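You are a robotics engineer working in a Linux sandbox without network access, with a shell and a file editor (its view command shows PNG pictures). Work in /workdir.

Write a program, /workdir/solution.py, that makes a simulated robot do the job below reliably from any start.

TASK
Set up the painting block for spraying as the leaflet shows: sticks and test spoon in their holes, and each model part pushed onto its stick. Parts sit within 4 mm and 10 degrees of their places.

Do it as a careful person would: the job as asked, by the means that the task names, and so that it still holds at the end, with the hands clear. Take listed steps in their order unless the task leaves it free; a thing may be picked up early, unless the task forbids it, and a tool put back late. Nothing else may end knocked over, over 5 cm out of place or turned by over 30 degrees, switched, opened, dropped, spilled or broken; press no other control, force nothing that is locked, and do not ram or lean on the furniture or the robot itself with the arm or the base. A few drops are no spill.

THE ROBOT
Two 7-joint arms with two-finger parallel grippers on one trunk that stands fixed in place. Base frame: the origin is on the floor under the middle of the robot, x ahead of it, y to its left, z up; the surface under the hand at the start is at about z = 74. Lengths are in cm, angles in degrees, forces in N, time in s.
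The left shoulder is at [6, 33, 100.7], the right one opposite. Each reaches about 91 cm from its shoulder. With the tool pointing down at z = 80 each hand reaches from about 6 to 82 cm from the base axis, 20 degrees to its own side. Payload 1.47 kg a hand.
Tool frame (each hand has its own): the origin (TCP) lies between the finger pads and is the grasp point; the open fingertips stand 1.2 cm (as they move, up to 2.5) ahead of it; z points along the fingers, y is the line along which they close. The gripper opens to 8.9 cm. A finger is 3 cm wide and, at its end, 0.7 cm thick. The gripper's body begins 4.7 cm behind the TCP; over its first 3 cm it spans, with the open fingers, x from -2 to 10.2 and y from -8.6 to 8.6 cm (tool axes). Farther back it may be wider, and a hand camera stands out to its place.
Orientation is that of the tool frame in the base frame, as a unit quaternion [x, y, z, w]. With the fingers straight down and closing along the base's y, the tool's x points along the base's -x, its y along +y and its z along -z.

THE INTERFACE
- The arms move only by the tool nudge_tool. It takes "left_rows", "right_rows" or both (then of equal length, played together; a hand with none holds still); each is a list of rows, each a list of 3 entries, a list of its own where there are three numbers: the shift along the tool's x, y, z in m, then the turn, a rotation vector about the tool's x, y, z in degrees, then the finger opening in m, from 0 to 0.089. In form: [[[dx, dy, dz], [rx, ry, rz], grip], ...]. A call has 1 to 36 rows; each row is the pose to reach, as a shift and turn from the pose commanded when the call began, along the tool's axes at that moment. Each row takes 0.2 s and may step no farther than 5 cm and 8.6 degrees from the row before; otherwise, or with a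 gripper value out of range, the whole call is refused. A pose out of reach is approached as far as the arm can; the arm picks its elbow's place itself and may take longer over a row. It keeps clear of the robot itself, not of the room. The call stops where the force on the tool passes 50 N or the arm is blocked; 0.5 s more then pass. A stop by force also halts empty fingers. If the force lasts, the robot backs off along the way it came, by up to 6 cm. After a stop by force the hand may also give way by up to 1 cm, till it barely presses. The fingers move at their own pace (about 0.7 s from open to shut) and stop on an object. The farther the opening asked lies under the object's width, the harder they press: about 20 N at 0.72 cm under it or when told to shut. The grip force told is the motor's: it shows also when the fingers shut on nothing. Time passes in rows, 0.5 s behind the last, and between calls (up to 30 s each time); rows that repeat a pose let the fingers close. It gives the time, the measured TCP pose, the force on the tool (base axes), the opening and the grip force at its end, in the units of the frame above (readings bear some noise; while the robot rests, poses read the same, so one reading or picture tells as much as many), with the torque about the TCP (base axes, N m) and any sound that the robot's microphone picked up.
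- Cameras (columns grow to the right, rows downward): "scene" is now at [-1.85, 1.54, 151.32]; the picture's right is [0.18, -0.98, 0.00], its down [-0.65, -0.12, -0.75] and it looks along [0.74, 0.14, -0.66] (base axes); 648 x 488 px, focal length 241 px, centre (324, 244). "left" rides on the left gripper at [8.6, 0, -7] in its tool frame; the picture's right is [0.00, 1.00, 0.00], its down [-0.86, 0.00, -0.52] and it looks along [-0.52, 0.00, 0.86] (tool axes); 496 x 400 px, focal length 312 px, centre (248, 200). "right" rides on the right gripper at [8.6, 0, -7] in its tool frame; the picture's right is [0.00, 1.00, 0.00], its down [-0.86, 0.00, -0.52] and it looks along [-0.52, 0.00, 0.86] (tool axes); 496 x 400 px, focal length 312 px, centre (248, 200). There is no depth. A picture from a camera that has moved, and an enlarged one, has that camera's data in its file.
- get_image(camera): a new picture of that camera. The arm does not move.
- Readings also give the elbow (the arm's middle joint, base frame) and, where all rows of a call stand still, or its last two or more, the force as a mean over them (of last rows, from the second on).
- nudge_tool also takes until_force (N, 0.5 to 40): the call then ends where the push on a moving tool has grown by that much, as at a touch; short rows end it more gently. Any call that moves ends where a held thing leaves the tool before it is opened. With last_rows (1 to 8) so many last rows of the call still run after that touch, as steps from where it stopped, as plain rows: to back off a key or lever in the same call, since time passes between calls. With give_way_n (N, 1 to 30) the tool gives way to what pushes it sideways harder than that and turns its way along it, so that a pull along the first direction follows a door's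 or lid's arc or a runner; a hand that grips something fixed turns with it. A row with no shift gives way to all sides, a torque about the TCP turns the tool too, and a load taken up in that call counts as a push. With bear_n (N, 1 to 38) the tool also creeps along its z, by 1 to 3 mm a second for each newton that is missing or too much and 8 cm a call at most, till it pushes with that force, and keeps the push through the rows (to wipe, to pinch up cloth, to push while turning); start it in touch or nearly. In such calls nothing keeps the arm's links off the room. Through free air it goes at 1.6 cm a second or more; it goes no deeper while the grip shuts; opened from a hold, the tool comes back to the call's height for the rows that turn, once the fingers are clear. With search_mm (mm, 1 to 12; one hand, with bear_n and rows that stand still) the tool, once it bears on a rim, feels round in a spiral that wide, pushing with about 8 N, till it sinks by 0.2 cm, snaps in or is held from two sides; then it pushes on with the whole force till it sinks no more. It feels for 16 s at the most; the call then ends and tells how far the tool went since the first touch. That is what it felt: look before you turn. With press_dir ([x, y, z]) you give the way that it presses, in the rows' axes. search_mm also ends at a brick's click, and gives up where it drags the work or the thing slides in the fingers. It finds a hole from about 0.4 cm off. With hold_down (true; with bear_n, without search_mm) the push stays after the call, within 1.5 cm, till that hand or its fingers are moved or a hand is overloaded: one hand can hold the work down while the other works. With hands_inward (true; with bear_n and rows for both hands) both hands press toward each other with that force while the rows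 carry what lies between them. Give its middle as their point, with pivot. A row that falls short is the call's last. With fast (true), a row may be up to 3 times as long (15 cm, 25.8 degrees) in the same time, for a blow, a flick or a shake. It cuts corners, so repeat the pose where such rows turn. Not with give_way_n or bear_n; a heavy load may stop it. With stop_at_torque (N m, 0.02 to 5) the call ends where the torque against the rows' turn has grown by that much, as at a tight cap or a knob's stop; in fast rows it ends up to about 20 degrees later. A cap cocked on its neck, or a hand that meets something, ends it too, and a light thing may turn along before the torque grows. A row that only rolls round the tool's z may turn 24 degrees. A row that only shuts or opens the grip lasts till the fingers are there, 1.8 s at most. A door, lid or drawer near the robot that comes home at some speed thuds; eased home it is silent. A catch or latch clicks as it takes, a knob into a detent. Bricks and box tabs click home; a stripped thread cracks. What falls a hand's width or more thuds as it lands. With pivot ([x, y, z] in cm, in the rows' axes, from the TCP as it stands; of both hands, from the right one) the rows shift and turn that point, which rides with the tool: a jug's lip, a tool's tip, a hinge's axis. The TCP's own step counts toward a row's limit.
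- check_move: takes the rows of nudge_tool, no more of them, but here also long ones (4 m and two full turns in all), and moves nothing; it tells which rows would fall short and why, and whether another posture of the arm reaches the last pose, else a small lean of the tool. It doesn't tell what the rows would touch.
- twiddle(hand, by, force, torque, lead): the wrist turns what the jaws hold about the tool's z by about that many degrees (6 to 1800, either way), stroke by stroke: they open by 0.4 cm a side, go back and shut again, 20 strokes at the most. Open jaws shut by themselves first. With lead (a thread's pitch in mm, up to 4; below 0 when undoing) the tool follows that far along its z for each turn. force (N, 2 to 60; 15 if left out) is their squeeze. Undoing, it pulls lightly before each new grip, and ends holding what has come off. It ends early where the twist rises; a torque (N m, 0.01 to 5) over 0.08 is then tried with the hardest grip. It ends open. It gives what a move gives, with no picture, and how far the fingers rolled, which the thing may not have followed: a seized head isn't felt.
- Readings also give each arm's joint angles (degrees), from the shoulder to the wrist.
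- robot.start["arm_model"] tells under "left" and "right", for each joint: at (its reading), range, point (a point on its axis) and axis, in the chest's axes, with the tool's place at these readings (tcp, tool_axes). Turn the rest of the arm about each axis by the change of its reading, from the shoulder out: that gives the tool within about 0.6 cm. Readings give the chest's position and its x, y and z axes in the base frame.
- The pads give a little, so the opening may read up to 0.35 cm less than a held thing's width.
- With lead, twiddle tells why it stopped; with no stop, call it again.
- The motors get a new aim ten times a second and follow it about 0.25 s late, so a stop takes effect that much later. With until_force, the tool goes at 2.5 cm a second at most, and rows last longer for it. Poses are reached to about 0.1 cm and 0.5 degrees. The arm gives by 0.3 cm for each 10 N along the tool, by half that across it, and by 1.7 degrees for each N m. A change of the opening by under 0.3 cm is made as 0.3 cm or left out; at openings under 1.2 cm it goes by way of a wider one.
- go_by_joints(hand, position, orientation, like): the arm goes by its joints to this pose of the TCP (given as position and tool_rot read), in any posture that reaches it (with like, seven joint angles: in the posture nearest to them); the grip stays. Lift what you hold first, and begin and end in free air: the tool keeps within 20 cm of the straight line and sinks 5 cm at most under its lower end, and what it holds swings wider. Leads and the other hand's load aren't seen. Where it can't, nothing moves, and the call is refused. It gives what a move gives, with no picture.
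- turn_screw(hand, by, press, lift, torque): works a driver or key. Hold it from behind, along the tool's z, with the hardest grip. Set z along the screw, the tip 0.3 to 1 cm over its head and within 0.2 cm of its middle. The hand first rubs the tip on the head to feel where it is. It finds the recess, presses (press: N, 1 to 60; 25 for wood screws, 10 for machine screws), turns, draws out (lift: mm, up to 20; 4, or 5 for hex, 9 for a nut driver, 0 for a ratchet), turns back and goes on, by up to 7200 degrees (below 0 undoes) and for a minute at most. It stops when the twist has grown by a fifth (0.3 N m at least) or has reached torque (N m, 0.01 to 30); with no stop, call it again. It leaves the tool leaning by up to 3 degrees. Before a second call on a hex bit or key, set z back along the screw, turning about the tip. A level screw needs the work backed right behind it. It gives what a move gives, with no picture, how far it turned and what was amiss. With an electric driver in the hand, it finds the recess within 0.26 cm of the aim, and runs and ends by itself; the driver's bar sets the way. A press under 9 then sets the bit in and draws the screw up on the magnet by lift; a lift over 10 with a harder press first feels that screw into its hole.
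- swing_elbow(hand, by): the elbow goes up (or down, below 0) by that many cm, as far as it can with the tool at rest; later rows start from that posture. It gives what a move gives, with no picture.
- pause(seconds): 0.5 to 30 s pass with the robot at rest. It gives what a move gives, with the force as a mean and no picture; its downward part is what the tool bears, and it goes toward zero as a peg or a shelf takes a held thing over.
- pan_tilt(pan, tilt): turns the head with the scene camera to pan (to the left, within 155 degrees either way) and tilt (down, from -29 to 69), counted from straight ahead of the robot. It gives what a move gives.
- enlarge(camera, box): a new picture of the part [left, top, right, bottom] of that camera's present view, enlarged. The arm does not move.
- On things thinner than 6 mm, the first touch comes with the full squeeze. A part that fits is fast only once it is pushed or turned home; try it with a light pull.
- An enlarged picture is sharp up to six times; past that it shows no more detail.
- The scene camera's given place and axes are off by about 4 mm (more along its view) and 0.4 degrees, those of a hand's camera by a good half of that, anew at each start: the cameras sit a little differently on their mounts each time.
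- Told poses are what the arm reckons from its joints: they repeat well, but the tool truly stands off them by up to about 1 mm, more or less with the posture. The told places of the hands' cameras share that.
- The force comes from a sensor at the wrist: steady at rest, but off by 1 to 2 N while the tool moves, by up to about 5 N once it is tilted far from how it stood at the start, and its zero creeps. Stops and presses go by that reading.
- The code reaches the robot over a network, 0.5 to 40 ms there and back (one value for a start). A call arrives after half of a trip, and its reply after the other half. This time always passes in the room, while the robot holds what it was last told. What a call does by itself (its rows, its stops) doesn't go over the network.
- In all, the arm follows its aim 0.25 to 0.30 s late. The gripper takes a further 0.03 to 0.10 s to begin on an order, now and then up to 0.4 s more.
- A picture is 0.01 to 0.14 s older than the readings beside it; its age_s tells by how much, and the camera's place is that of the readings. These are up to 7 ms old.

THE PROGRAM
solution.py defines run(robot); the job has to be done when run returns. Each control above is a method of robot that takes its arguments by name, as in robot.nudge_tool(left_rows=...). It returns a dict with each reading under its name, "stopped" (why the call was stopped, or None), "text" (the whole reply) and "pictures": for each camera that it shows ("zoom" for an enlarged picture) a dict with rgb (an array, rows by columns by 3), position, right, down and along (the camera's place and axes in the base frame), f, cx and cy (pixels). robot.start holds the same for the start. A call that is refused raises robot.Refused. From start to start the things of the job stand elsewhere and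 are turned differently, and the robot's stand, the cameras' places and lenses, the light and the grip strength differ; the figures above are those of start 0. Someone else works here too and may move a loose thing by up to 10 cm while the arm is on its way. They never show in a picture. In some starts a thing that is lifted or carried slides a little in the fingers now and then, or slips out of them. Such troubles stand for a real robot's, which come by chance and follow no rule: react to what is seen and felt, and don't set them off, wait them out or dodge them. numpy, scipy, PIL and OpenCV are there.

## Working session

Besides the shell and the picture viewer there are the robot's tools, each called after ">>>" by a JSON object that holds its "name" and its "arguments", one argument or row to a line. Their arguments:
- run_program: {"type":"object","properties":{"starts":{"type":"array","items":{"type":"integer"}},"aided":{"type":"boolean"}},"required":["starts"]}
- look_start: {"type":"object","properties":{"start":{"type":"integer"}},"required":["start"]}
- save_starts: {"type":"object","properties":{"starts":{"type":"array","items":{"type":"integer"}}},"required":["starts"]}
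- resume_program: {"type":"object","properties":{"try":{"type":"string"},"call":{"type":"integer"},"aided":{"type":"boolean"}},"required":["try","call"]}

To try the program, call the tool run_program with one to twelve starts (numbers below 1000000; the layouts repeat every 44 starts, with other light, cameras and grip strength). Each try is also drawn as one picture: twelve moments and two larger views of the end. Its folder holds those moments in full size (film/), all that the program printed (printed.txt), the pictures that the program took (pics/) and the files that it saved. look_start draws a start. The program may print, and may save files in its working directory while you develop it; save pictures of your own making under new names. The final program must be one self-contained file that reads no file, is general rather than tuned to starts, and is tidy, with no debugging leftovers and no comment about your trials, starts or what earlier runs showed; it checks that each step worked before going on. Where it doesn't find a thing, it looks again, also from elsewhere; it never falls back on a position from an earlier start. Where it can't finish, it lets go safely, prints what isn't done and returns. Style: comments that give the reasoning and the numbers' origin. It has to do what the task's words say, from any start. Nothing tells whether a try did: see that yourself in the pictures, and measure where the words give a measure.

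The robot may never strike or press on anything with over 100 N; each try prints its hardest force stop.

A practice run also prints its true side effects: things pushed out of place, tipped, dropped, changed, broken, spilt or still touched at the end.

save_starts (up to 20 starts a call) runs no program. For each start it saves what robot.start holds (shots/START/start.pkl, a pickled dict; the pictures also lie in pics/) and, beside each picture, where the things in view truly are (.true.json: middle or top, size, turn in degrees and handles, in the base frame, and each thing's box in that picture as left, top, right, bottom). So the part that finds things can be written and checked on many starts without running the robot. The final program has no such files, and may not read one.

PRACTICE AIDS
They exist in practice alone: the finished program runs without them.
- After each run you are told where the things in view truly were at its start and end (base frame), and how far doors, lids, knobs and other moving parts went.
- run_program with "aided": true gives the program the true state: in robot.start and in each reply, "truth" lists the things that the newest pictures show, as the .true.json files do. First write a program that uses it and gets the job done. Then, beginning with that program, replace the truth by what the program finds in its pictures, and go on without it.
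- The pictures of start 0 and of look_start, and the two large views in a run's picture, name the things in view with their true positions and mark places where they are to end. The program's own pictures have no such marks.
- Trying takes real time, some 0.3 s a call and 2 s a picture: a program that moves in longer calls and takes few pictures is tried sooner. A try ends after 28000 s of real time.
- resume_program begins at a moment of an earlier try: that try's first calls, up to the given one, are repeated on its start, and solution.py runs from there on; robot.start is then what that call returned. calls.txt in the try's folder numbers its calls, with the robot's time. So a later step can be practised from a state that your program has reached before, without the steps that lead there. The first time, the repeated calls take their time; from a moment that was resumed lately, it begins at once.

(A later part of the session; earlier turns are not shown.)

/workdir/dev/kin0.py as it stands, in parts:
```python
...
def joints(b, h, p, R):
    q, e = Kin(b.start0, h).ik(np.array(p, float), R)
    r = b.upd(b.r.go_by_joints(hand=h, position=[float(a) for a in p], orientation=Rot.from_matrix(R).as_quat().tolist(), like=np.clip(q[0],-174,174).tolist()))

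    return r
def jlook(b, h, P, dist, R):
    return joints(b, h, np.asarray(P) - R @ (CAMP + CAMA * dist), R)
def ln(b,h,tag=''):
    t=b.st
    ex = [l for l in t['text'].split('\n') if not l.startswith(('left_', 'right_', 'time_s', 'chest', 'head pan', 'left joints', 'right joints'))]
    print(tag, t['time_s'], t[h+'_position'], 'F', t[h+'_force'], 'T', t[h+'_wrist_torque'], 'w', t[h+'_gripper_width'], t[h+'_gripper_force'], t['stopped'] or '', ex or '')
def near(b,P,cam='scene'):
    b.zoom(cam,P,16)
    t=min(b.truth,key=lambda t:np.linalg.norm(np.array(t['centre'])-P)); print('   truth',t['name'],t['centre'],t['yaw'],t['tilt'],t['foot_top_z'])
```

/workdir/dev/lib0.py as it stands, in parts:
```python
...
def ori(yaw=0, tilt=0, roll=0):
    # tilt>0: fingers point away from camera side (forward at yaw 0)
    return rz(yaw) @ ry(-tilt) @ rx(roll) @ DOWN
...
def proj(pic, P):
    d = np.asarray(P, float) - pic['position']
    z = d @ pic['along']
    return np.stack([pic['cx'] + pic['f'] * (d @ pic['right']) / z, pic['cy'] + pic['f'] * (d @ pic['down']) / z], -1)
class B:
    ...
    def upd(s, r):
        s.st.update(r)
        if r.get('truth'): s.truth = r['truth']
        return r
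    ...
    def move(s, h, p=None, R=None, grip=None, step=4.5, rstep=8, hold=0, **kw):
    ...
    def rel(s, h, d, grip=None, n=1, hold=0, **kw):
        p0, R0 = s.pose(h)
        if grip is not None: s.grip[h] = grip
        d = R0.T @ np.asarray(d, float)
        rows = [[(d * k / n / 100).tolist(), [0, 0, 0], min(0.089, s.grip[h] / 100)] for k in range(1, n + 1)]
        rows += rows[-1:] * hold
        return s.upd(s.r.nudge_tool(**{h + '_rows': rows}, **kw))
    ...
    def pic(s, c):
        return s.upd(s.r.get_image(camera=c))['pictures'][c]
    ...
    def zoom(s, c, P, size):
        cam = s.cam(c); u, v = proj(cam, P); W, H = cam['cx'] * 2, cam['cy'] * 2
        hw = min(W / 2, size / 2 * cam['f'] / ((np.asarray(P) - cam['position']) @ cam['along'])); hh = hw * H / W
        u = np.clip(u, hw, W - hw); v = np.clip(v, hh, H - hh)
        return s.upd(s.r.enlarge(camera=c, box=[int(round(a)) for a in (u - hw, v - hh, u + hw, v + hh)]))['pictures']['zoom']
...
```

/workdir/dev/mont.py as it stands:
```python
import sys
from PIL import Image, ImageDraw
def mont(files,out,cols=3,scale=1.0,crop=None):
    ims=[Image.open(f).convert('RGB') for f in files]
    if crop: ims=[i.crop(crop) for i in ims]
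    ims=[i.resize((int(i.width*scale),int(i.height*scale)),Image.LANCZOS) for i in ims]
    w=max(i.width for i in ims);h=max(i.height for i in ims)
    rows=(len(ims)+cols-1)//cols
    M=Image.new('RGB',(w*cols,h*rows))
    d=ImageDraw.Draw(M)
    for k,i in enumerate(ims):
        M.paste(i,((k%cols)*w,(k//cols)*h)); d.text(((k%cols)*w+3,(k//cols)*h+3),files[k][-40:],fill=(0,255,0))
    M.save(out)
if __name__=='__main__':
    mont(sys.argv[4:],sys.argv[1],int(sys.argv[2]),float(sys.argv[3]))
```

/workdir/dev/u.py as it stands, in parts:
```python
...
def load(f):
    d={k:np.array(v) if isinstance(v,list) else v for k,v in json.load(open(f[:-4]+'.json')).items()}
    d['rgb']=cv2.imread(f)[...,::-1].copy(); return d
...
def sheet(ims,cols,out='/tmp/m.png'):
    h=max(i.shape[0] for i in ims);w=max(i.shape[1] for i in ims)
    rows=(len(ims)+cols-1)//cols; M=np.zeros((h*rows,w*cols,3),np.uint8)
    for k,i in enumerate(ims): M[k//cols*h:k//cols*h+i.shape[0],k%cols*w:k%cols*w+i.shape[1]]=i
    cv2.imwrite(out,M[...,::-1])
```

>>> {"name": "run_program", "arguments": {
  "starts": [2],
  "aided": true
}}

```text
start 2: the program ran to its end; ended at 48 s after 49 calls; force stops 0; side effects: none; picture: runs/009_start2/film.png
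truly, at the start (base frame, cm): painting block middle [58.8, 21.0, 75.8], turned -90.0 degrees; short painting stick middle [51.7, 46.5, 78.8], turned -95.0 degrees; model wheel middle [39.9, -9.2, 74.7], turned 89.0 degrees; short painting stick middle [51.3, 42.3, 78.9], turned -95.0 degrees; model spinner middle [47.4, 22.3, 75.4], turned -150.0 degrees; short painting stick middle [51.0, 38.0, 78.9], turned -95.0 degrees; model wheel middle [69.7, 16.9, 74.7], turned -144.0 degrees; short painting stick middle [56.0, 46.2, 78.9], turned -95.0 degrees; model spinner middle [42.1, 20.6, 75.4], turned -165.0 degrees; tall painting stick middle [55.2, 37.5, 80.8], turned -95.0 degrees; primed drop tank middle [51.9, 2.2, 75.1], turned -80.0 degrees; tall painting stick middle [60.2, 45.7, 80.8], turned -95.0 degrees; round cowling middle [55.6, -6.3, 75.1], turned 120.0 degrees; tall painting stick middle [59.8, 41.4, 80.8], turned -95.0 degrees; primed drop tank middle [62.9, -2.1, 75.1], turned 66.0 degrees; tall painting stick middle [59.5, 37.1, 80.8], turned -95.0 degrees
truly, at the end (base frame, cm): painting block middle [58.8, 21.0, 75.8], turned -90.0 degrees; short painting stick middle [51.7, 46.2, 78.8], turned -96.0 degrees; model wheel middle [39.9, -9.2, 74.7], turned 89.0 degrees; short painting stick middle [51.3, 42.2, 78.8], turned -95.0 degrees; model spinner middle [47.4, 22.3, 75.4], turned -150.0 degrees; short painting stick middle [51.0, 38.0, 78.8], turned -95.0 degrees; model wheel middle [69.7, 16.9, 74.7], turned -144.0 degrees; short painting stick middle [56.0, 46.1, 78.8], turned -95.0 degrees; model spinner middle [42.1, 20.6, 75.4], turned -165.0 degrees; tall painting stick middle [61.8, 31.1, 81.0], turned -95.0 degrees; primed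 drop tank middle [51.9, 2.2, 75.1], turned -80.0 degrees; tall painting stick middle [60.2, 45.6, 80.8], turned -95.0 degrees; round cowling middle [55.6, -6.3, 75.1], turned 120.0 degrees; tall painting stick middle [59.8, 41.2, 80.8], turned -95.0 degrees; primed drop tank middle [62.9, -2.1, 75.1], turned 66.0 degrees; tall painting stick middle [59.4, 36.9, 80.8], turned -95.0 degrees
1, -0.02, 0.0] w 0.6 23.0  
   truth tall painting stick [61.8, 30.9, 84.2] -95.0 1 [78.0, 90.5]
 20.9 [61.79, 30.89, 87.05] F [-0.1, -0.3, 0.1] T [0.03, -0.02, 0.0] w 0.6 22.8  
 21.8 [61.78, 30.92, 86.84] F [-0.2, 0.1, 0.1] T [-0.01, -0.03, 0.0] w 0.6 23.1  
 22.7 [61.79, 30.94, 86.72] F [-0.4, 0.7, 2.0] T [0.04, 0.03, 0.0] w 0.6 23.4  
 23.6 [61.74, 30.99, 86.27] F [0.1, 0.1, 0.2] T [0.04, 0.03, 0.0] w 0.6 22.5  
 24.6 [61.77, 31.01, 86.09] F [0.4, -0.2, -0.1] T [0.07, 0.05, 0.0] w 0.6 22.9  
 25.5 [61.78, 30.99, 85.86] F [0.1, 0.3, -0.1] T [-0.01, 0.0, 0.0] w 0.6 23.2  
 26.5 [61.8, 30.98, 85.54] F [-0.1, 0.7, -0.2] T [0.0, 0.01, -0.01] w 0.6 23.1  
 27.4 [61.8, 30.97, 85.32] F [-0.1, 0.4, 0.1] T [0.01, -0.02, -0.01] w 0.6 23.1  
 28.3 [61.78, 30.97, 85.11] F [-0.4, 0.0, 0.0] T [0.04, -0.08, 0.0] w 0.6 22.8  
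 29.3 [61.73, 30.96, 84.82] F [0.7, 0.4, -0.1] T [0.05, -0.07, 0.0] w 0.6 22.7  
 30.2 [61.74, 30.97, 84.6] F [0.2, 0.5, -0.2] T [-0.01, -0.07, 0.0] w 0.6 22.7  
 31.1 [61.76, 30.97, 84.35] F [0.2, 0.5, -0.2] T [0.04, -0.02, 0.0] w 0.6 23.2  
 32.1 [61.79, 30.97, 84.14] F [0.3, 0.2, 2.1] T [0.03, 0.04, 0.0] w 0.6 22.5  
 33.0 [61.77, 30.97, 84.13] F [0.1, 0.7, 5.0] T [0.02, 0.02, 0.0] w 0.6 23.0  
 34.0 [61.89, 30.95, 84.14] F [-2.0, 0.6, 10.0] T [0.06, 0.09, 0.0] w 0.6 23.0  
 34.9 [61.9, 30.94, 84.13] F [-1.7, 0.9, 12.6] T [0.07, 0.07, 0.0] w 0.6 23.4  
 35.8 [61.95, 30.94, 84.03] F [-1.6, 1.3, 13.8] T [0.02, 0.07, 0.0] w 0.6 23.3  
 36.8 [62.03, 30.99, 83.71] F [-1.1, 0.5, 13.0] T [0.0, 0.03, -0.01] w 0.6 23.1  
 37.7 [62.0, 30.97, 83.52] F [-0.2, 0.4, 13.4] T [0.03, 0.06, -0.01] w 0.6 23.1  
 38.6 [62.01, 30.96, 83.26] F [-0.6, 0.5, 12.9] T [0.02, -0.05, -0.01] w 0.6 23.3  
   truth tall painting stick [61.9, 31.0, 81.0] -95.0 2 [74.8, 87.3]
 39.6 [62.0, 30.96, 83.26] F [1.1, 0.6, 9.5] T [0.0, -0.15, 0.0] w 0.6 23.3  
 40.5 [61.92, 30.94, 83.27] F [1.0, 0.8, 5.8] T [0.07, -0.09, -0.01] w 0.6 23.7  
 41.5 [61.88, 30.94, 83.27] F [2.2, 0.8, 2.9] T [0.07, -0.13, 0.0] w 0.6 23.3  
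 42.4 [61.81, 30.95, 83.28] F [2.6, 0.4, -0.8] T [0.07, -0.18, -0.01] w 0.6 22.8  
 43.4 [61.76, 30.98, 83.49] F [2.8, 0.3, -1.2] T [0.07, -0.22, -0.01] w 0.6 23.5  
   truth tall painting stick [61.6, 31.0, 81.3] -95.0 2 [75.0, 87.5]
bear 45.1 [62.0, 30.94, 83.24] F [-6.5, 1.2, 20.5] T [0.09, 0.23, -0.01] w 0.6 23.0  
open 46.9 [61.94, 30.94, 83.25] F [0.1, -0.4, -0.2] T [0.05, 0.0, -0.01] w 2.4 0.0  
   truth tall painting stick [61.8, 31.1, 81.0] -95.0 1 [74.8, 87.3]
```

```bash
cd /workdir; d=$(ls -d runs/* | tail -1); head -22 $d/printed.txt;  python3 dev/mont.py /tmp/m.png 4 0.8 $d/pics/*zoom.png
```

```text
 12.4 [55.16, 37.28, 84.01] F [0.7, -0.4, 0.3] T [0.05, 0.09, -0.01] w 2.36 0.1  
shut 13.3 [55.17, 37.41, 83.97] F [-0.2, 1.1, -0.1] T [0.03, -0.02, 0.0] w 0.6 23.2  
 14.1 [55.15, 37.33, 84.74] F [-0.1, 0.2, 0.1] T [-0.03, -0.02, 0.0] w 0.6 23.0  
 14.8 [55.14, 37.32, 85.56] F [-0.2, 0.3, -0.2] T [-0.03, -0.04, -0.01] w 0.6 22.7  
 15.6 [55.1, 37.31, 86.37] F [0.0, 0.0, -0.4] T [-0.01, -0.01, -0.01] w 0.6 23.1  
 16.7 [55.12, 37.31, 97.95] F [-0.1, 0.0, -0.6] T [0.01, -0.02, 0.0] w 0.6 22.8  
   truth tall painting stick [55.1, 37.3, 94.9] -95.0 1 [88.6, 101.1]
 19.9 [61.79, 30.92, 87.37] F [-0.1, -0.1, 0.1] T [0.01, -0.02, 0.0] w 0.6 23.0  
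   truth tall painting stick [61.8, 30.9, 84.2] -95.0 1 [78.0, 90.5]
 20.9 [61.79, 30.89, 87.05] F [-0.1, -0.3, 0.1] T [0.03, -0.02, 0.0] w 0.6 22.8  
 21.8 [61.78, 30.92, 86.84] F [-0.2, 0.1, 0.1] T [-0.01, -0.03, 0.0] w 0.6 23.1  
 22.7 [61.79, 30.94, 86.72] F [-0.4, 0.7, 2.0] T [0.04, 0.03, 0.0] w 0.6 23.4  
 23.6 [61.74, 30.99, 86.27] F [0.1, 0.1, 0.2] T [0.04, 0.03, 0.0] w 0.6 22.5  
 24.6 [61.77, 31.01, 86.09] F [0.4, -0.2, -0.1] T [0.07, 0.05, 0.0] w 0.6 22.9  
 25.5 [61.78, 30.99, 85.86] F [0.1, 0.3, -0.1] T [-0.01, 0.0, 0.0] w 0.6 23.2  
 26.5 [61.8, 30.98, 85.54] F [-0.1, 0.7, -0.2] T [0.0, 0.01, -0.01] w 0.6 23.1  
 27.4 [61.8, 30.97, 85.32] F [-0.1, 0.4, 0.1] T [0.01, -0.02, -0.01] w 0.6 23.1  
 28.3 [61.78, 30.97, 85.11] F [-0.4, 0.0, 0.0] T [0.04, -0.08, 0.0] w 0.6 22.8  
 29.3 [61.73, 30.96, 84.82] F [0.7, 0.4, -0.1] T [0.05, -0.07, 0.0] w 0.6 22.7  
 30.2 [61.74, 30.97, 84.6] F [0.2, 0.5, -0.2] T [-0.01, -0.07, 0.0] w 0.6 22.7  
 31.1 [61.76, 30.97, 84.35] F [0.2, 0.5, -0.2] T [0.04, -0.02, 0.0] w 0.6 23.2  
 32.1 [61.79, 30.97, 84.14] F [0.3, 0.2, 2.1] T [0.03, 0.04, 0.0] w 0.6 22.5  
```

View /tmp/m.png

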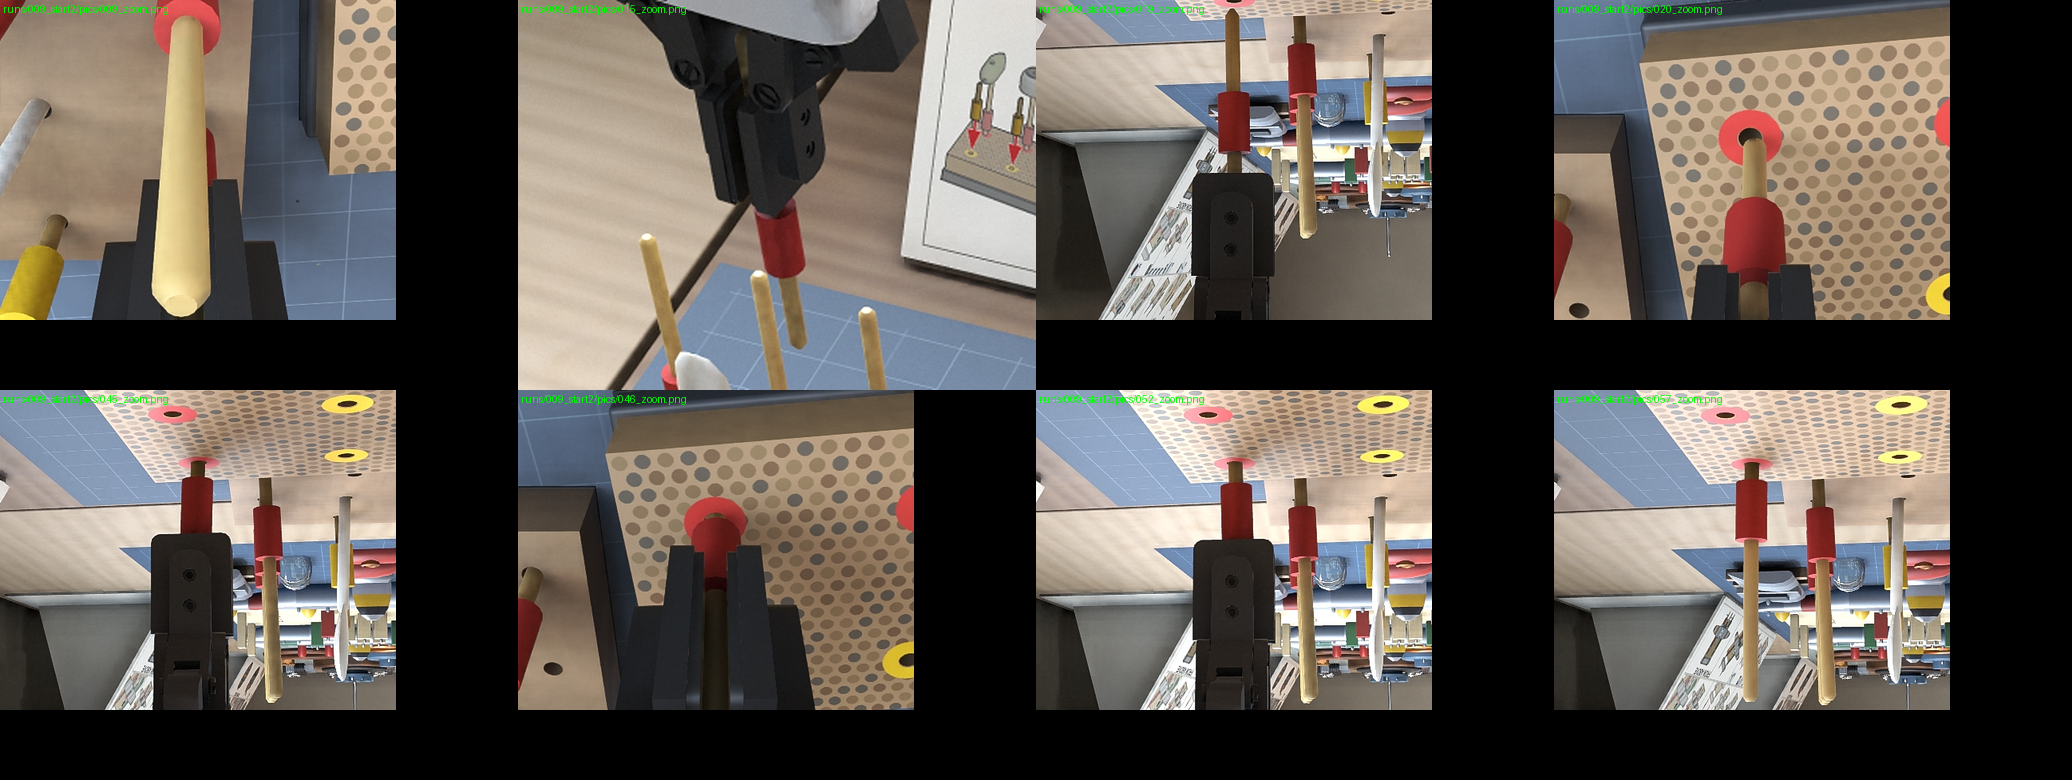

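```bash
cd /workdir; cat > dev/e5.py <<'E'
def run(robot):
    b = B(robot); b.start0 = robot.start; h='left'
    b.move('right',[45,-20,100])
    R=ori(100,0)
    joints(b,h,[51.9,2.2,95],R)
    b.move(h,[51.9,2.2,82],R,grip=4.4)
    b.move(h,[51.9,2.2,76.75],R); ln(b,h)
    b.zoom(h,[51.9,2.2,75],12)
    b.rel(h,[0,0,0],grip=0); ln(b,h,'shut')
    b.zoom(h,[51.9,2.2,75],12)
    b.move(h,[51.9,2.2,100],R)
    R=ori(180,0)
    b.move(h,[55,25,115],R); ln(b,h)
    jlook(b,'right',[55,25,113],26,ori(80,58.8+40))
    near(b,[55,25,113],'right'); b.zoom('right',[55,25,113],9)
    jlook(b,'right',[61.8,28,87],30,ori(80,55))
    b.move(h,[61.8,31.1,95],R); b.move(h,[61.8,31.1,90.3],R); ln(b,h); near(b,[61.8,31,88],'right')
    b.zoom(h,[61.8,31,88],12)
    for i in range(16):
        b.rel(h,[0,0,-.2],hold=1); ln(b,h)
        if abs(b.st[h+'_force'][2])>20: break
    near(b,[61.8,31,88],'right')
    for i in range(6):
        b.rel(h,[0,0,.3],hold=1); ln(b,h)
    near(b,[61.8,31,88],'right');near(b,[61.8,31,81],'right')
E
cat dev/lib0.py dev/kin0.py dev/e5.py > solution.py
```

```text
(no output)
```

>>> {"name": "resume_program", "arguments": {
  "try": "009_start2",
  "call": 49,
  "aided": true
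}}

```text
start 2: the program ran to its end; ended at 90 s after 44 calls; force stops 0; side effects: sp part tall0 is still touched; picture: runs/010_start2/film.png
truly, at the start (base frame, cm): painting block middle [58.8, 21.0, 75.8], turned -90.0 degrees; short painting stick middle [51.7, 46.5, 78.8], turned -95.0 degrees; model wheel middle [39.9, -9.2, 74.7], turned 89.0 degrees; short painting stick middle [51.3, 42.3, 78.9], turned -95.0 degrees; model spinner middle [47.4, 22.3, 75.4], turned -150.0 degrees; short painting stick middle [51.0, 38.0, 78.9], turned -95.0 degrees; model wheel middle [69.7, 16.9, 74.7], turned -144.0 degrees; short painting stick middle [56.0, 46.2, 78.9], turned -95.0 degrees; model spinner middle [42.1, 20.6, 75.4], turned -165.0 degrees; tall painting stick middle [55.2, 37.5, 80.8], turned -95.0 degrees; primed drop tank middle [51.9, 2.2, 75.1], turned -80.0 degrees; tall painting stick middle [60.2, 45.7, 80.8], turned -95.0 degrees; round cowling middle [55.6, -6.3, 75.1], turned 120.0 degrees; tall painting stick middle [59.8, 41.4, 80.8], turned -95.0 degrees; primed drop tank middle [62.9, -2.1, 75.1], turned 66.0 degrees; tall painting stick middle [59.5, 37.1, 80.8], turned -95.0 degrees
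truly, at the end (base frame, cm): painting block middle [58.8, 21.0, 75.8], turned -90.0 degrees; short painting stick middle [51.7, 46.2, 78.8], turned -96.0 degrees; model wheel middle [39.9, -9.2, 74.7], turned 89.0 degrees; short painting stick middle [51.3, 42.2, 78.8], turned -95.0 degrees; model spinner middle [47.4, 22.3, 75.4], turned -150.0 degrees; short painting stick middle [51.0, 38.0, 78.8], turned -95.0 degrees; model wheel middle [69.7, 16.9, 74.7], turned -144.0 degrees; short painting stick middle [56.0, 46.1, 78.8], turned -95.0 degrees; model spinner middle [42.1, 20.6, 75.4], turned -165.0 degrees; tall painting stick middle [61.8, 31.0, 81.0], turned -96.0 degrees; primed drop tank middle [62.0, 31.1, 87.2], turned 0.0 degrees; tall painting stick middle [60.2, 45.6, 80.8], turned -95.0 degrees; round cowling middle [55.6, -6.3, 75.1], turned 120.0 degrees; tall painting stick middle [59.8, 41.2, 80.8], turned -95.0 degrees; primed drop tank middle [62.9, -2.1, 75.1], turned 66.0 degrees; tall painting stick middle [59.4, 36.9, 80.8], turned -95.0 degrees
 55.8 [51.85, 2.23, 76.71] F [-0.2, -0.1, 0.1] T [0.02, -0.03, 0.01] w 4.4 0.0  
shut 57.0 [51.83, 2.26, 76.77] F [0.2, 0.2, 0.2] T [-0.05, 0.03, 0.0] w 2.32 23.7  
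 61.5 [54.94, 24.87, 115.03] F [-0.3, -0.1, -0.5] T [0.0, -0.04, 0.0] w 2.32 24.3  
   truth primed drop tank [55.0, 25.0, 113.4] 0.0 0 [112.3, 114.6]
 69.4 [61.84, 31.14, 90.25] F [-0.2, -0.1, 0.0] T [0.0, -0.04, 0.0] w 2.32 24.2  
   truth primed drop tank [61.9, 31.1, 88.6] 0.0 0 [87.5, 89.7]
 70.4 [61.85, 31.09, 89.98] F [-0.2, 0.1, -0.1] T [-0.02, -0.04, 0.0] w 2.32 24.0  
 71.3 [61.86, 31.08, 89.76] F [-0.3, -0.1, 0.3] T [0.01, -0.05, 0.01] w 2.32 24.2  
 72.2 [61.87, 31.09, 89.58] F [0.1, -0.4, 0.0] T [0.06, 0.01, 0.01] w 2.32 24.0  
 73.2 [61.88, 31.1, 89.44] F [-0.1, 0.1, 0.2] T [-0.04, -0.02, 0.0] w 2.32 24.3  
 74.1 [61.86, 31.1, 89.23] F [-0.2, 0.0, 0.0] T [0.0, -0.02, 0.0] w 2.32 24.1  
 75.0 [61.85, 31.09, 89.01] F [-0.2, 0.0, 0.1] T [0.0, -0.02, 0.0] w 2.32 23.9  
 76.0 [61.85, 31.08, 88.84] F [-0.1, 0.1, 0.2] T [-0.01, -0.01, 0.0] w 2.32 23.8  
 76.9 [61.85, 31.07, 88.62] F [-0.1, -0.1, -0.4] T [0.02, -0.01, -0.01] w 2.32 23.8  
 77.8 [61.85, 31.08, 88.55] F [-0.2, -0.2, 2.8] T [0.02, -0.03, -0.01] w 2.32 24.1  
 78.8 [61.93, 31.06, 88.52] F [-0.2, -0.2, 4.7] T [0.03, -0.03, -0.01] w 2.32 23.8  
 79.7 [61.98, 31.07, 88.51] F [-0.4, -0.1, 7.5] T [0.02, -0.01, -0.01] w 2.32 23.7  
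 80.7 [62.05, 31.11, 88.51] F [-0.2, 0.2, 9.7] T [-0.03, 0.02, -0.01] w 2.32 24.0  
 81.6 [62.1, 31.13, 88.5] F [-0.3, 0.3, 12.2] T [-0.04, 0.0, -0.01] w 2.32 23.9  
 82.5 [62.14, 31.12, 88.49] F [-0.3, 0.1, 14.8] T [0.0, 0.02, -0.01] w 2.32 23.2  
 83.5 [62.19, 31.1, 88.49] F [-0.5, 0.2, 16.1] T [-0.01, 0.03, -0.02] w 2.32 23.9  
 84.4 [62.3, 31.09, 88.47] F [-1.2, 0.2, 20.2] T [-0.03, 0.03, -0.01] w 2.32 23.5  
   truth primed drop tank [62.4, 31.1, 86.8] 0.0 1 [85.6, 88.0]
 85.4 [62.25, 31.04, 88.48] F [-0.7, 0.0, 16.6] T [0.0, 0.0, 0.0] w 2.32 24.2  
 86.3 [62.11, 31.06, 88.52] F [0.4, 0.0, 12.3] T [0.0, 0.03, -0.01] w 2.32 23.5  
 87.3 [62.07, 31.07, 88.53] F [0.1, 0.2, 8.3] T [-0.02, 0.0, 0.0] w 2.32 23.8  
 88.2 [61.93, 31.09, 88.54] F [0.0, 0.0, 4.8] T [0.0, -0.01, 0.0] w 2.32 24.1  
 89.1 [61.81, 31.05, 88.56] F [-0.1, 0.0, 0.9] T [0.0, -0.02, 0.0] w 2.32 24.0  
 90.1 [61.86, 31.07, 88.85] F [-0.2, -0.1, 0.0] T [0.01, -0.04, 0.0] w 2.32 23.5  
   truth primed drop tank [62.0, 31.1, 87.2] 0.0 0 [86.1, 88.3]
   truth tall painting stick [61.8, 31.0, 81.0] -96.0 1 [74.8, 87.3]
```

```bash
cd /workdir; d=$(ls -d runs/* | tail -1); head -8 $d/printed.txt;  python3 dev/mont.py /tmp/m.png 5 0.75 $d/pics/*zoom.png
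```

```text
 55.8 [51.85, 2.23, 76.71] F [-0.2, -0.1, 0.1] T [0.02, -0.03, 0.01] w 4.4 0.0  
shut 57.0 [51.83, 2.26, 76.77] F [0.2, 0.2, 0.2] T [-0.05, 0.03, 0.0] w 2.32 23.7  
 61.5 [54.94, 24.87, 115.03] F [-0.3, -0.1, -0.5] T [0.0, -0.04, 0.0] w 2.32 24.3  
   truth primed drop tank [55.0, 25.0, 113.4] 0.0 0 [112.3, 114.6]
 69.4 [61.84, 31.14, 90.25] F [-0.2, -0.1, 0.0] T [0.0, -0.04, 0.0] w 2.32 24.2  
   truth primed drop tank [61.9, 31.1, 88.6] 0.0 0 [87.5, 89.7]
 70.4 [61.85, 31.09, 89.98] F [-0.2, 0.1, -0.1] T [-0.02, -0.04, 0.0] w 2.32 24.0  
 71.3 [61.86, 31.08, 89.76] F [-0.3, -0.1, 0.3] T [0.01, -0.05, 0.01] w 2.32 24.2  
```

View /tmp/m.png

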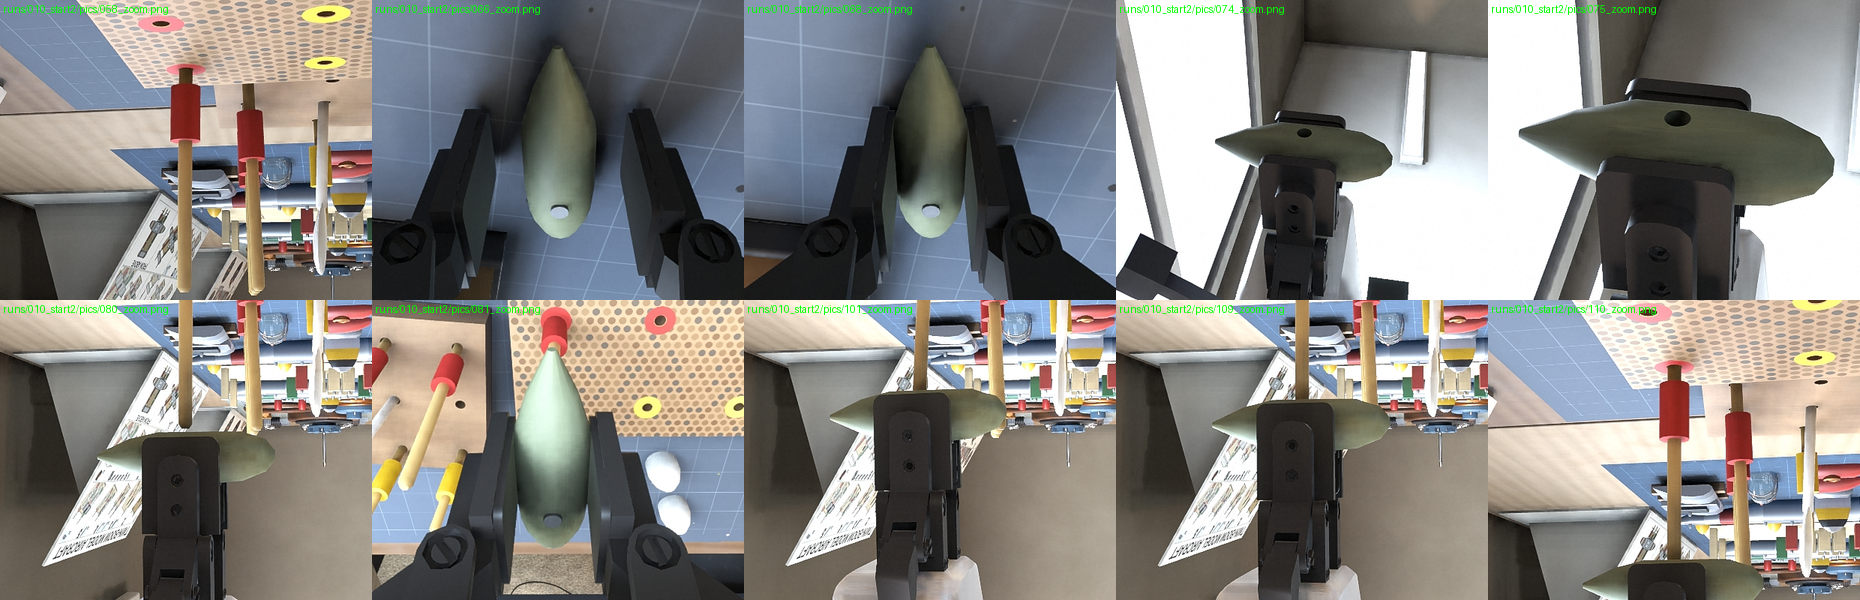

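```bash
cd /workdir; cat > dev/m2.py <<'E'
import sys; sys.path.insert(0,'dev')
from u import *
from scipy.spatial.transform import Rotation as Rot
from scipy.optimize import minimize
from scipy.ndimage import map_coordinates
fs=sorted(glob.glob('runs/008_start2/pics/*zoom.png'))
P={f[-12:-9]:load(f) for f in fs}
prof=dict(cowl=[(0,1.85),(.3,1.9),(1.1,1.95),(1.7,1.8),(2.1,1.45),(2.1,1.25),(2.1,.44),(2.3,.3)],
 spin=[(0,1.3),(1.0,1.3),(1.9,1.0),(2.55,.5),(2.8,.05)],
 wheel=[(0,1.25),(.25,1.7),(1.15,1.7),(1.4,1.25),(1.4,.9),(1.45,.8),(1.45,.3),(1.55,.2)],
 tank=[(-3.9,.1),(-3.5,.6),(-2.5,1.05),(-1.2,1.15),(1.2,1.15),(2.8,.65),(3.9,.1)])
def draw(p,k,c,R=np.eye(3)):
    a=np.linspace(0,2*np.pi,60)
    X=np.array([np.c_[r*np.cos(a),r*np.sin(a),s+0*a] for s,r in prof[k]])@R.T
    g=cv2.GaussianBlur(np.log(p['rgb']+10.).astype(np.float32),(0,0),2); G=np.sqrt((cv2.Sobel(g,-1,1,0)**2+cv2.Sobel(g,-1,0,1)**2).sum(2))**.5
    def hull(x):
        h=cv2.convexHull(proj(p,X.reshape(-1,3)+c+x[0]*p['right']+x[1]*p['down']).astype(np.float32))[:,0]
        h=np.r_[h,h[:1]]; L=np.r_[0,np.cumsum(np.linalg.norm(np.diff(h,axis=0),axis=1))]; t=np.linspace(0,L[-1],200)
        return -map_coordinates(G,[np.interp(t,L,h[:,1])-.5,np.interp(t,L,h[:,0])-.5],order=1).mean()
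    x=min(([i,j] for i in np.arange(-.4,.4,.02) for j in np.arange(-.4,.4,.02)),key=hull); print(k,x)
    im=cv2.resize((255*(p['rgb']/255)**.7).astype(np.uint8),None,fx=1.3,fy=1.3)
    for q in X:
        for u in proj(p,q+c+x[0]*p['right']+x[1]*p['down'])*1.3: cv2.circle(im,(int(u[0]),int(u[1])),1,(255,0,0),-1)
    return im
T=lambda y:Rot.from_euler('yz',[90,y],degrees=True).as_matrix()
sheet([draw(P['068'],'cowl',[55.6,-6.3,74]),draw(P['071'],'spin',[42.1,20.6,74]),draw(P['075'],'wheel',[39.9,-9.2,74]),draw(P['064'],'tank',[62.9,-2.1,74.95],T(66)),draw(P['041'],'tank',[51.9,2.2,74.95],T(-80)),draw(P['045'],'wheel',[39.9,-9.2,74])],3)
E
python3 dev/m2.py
cat > dev/e6.py <<'E'
def run(robot):
    b = B(robot); b.start0 = robot.start
    t=time.time()
    joints(b, 'right', [35, -50, 110], ori(150, 0))
    joints(b, 'left', [30, 65, 110], ori(230, 0))
    b.upd(robot.pan_tilt(pan=10,tilt=50)); robot.start['pictures']['scene']=b.pic('scene')
    b.zoom('scene',[62,10,74],100)
    for x in (48,72):
        for y in (30,-5):
            b.zoom('scene',[x,y,74],48)
    pickle.dump(b.truth,open('truth.pkl','wb'))
    for P in ([52,30,74],[70,30,74],[70,10,74]):
        jlook(b,'left',P,36,ori(180,-31.2)); b.pic('left')
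    joints(b, 'left', [30, 65, 110], ori(230, 0))
    for P in ([52,-5,74],[74,-10,74]):
        jlook(b,'right',P,36,ori(180,-31.2)); b.pic('right')
    print(time.time()-t)
E
cat dev/lib0.py dev/kin0.py dev/e6.py > solution.py
```

```text
cowl [np.float64(0.060000000000000386), np.float64(-0.09999999999999976)]
Traceback (most recent call last):
  File "/workdir/dev/m2.py", line 26, in <module>
    sheet([draw(P['068'],'cowl',[55.6,-6.3,74]),draw(P['071'],'spin',[42.1,20.6,74]),draw(P['075'],'wheel',[39.9,-9.2,74]),draw(P['064'],'tank',[62.9,-2.1,74.95],T(66)),draw(P['041'],'tank',[51.9,2.2,74.95],T(-80)),draw(P['045'],'wheel',[39.9,-9.2,74])],3)
                                                     ~^^^^^^^
KeyError: '071'
```

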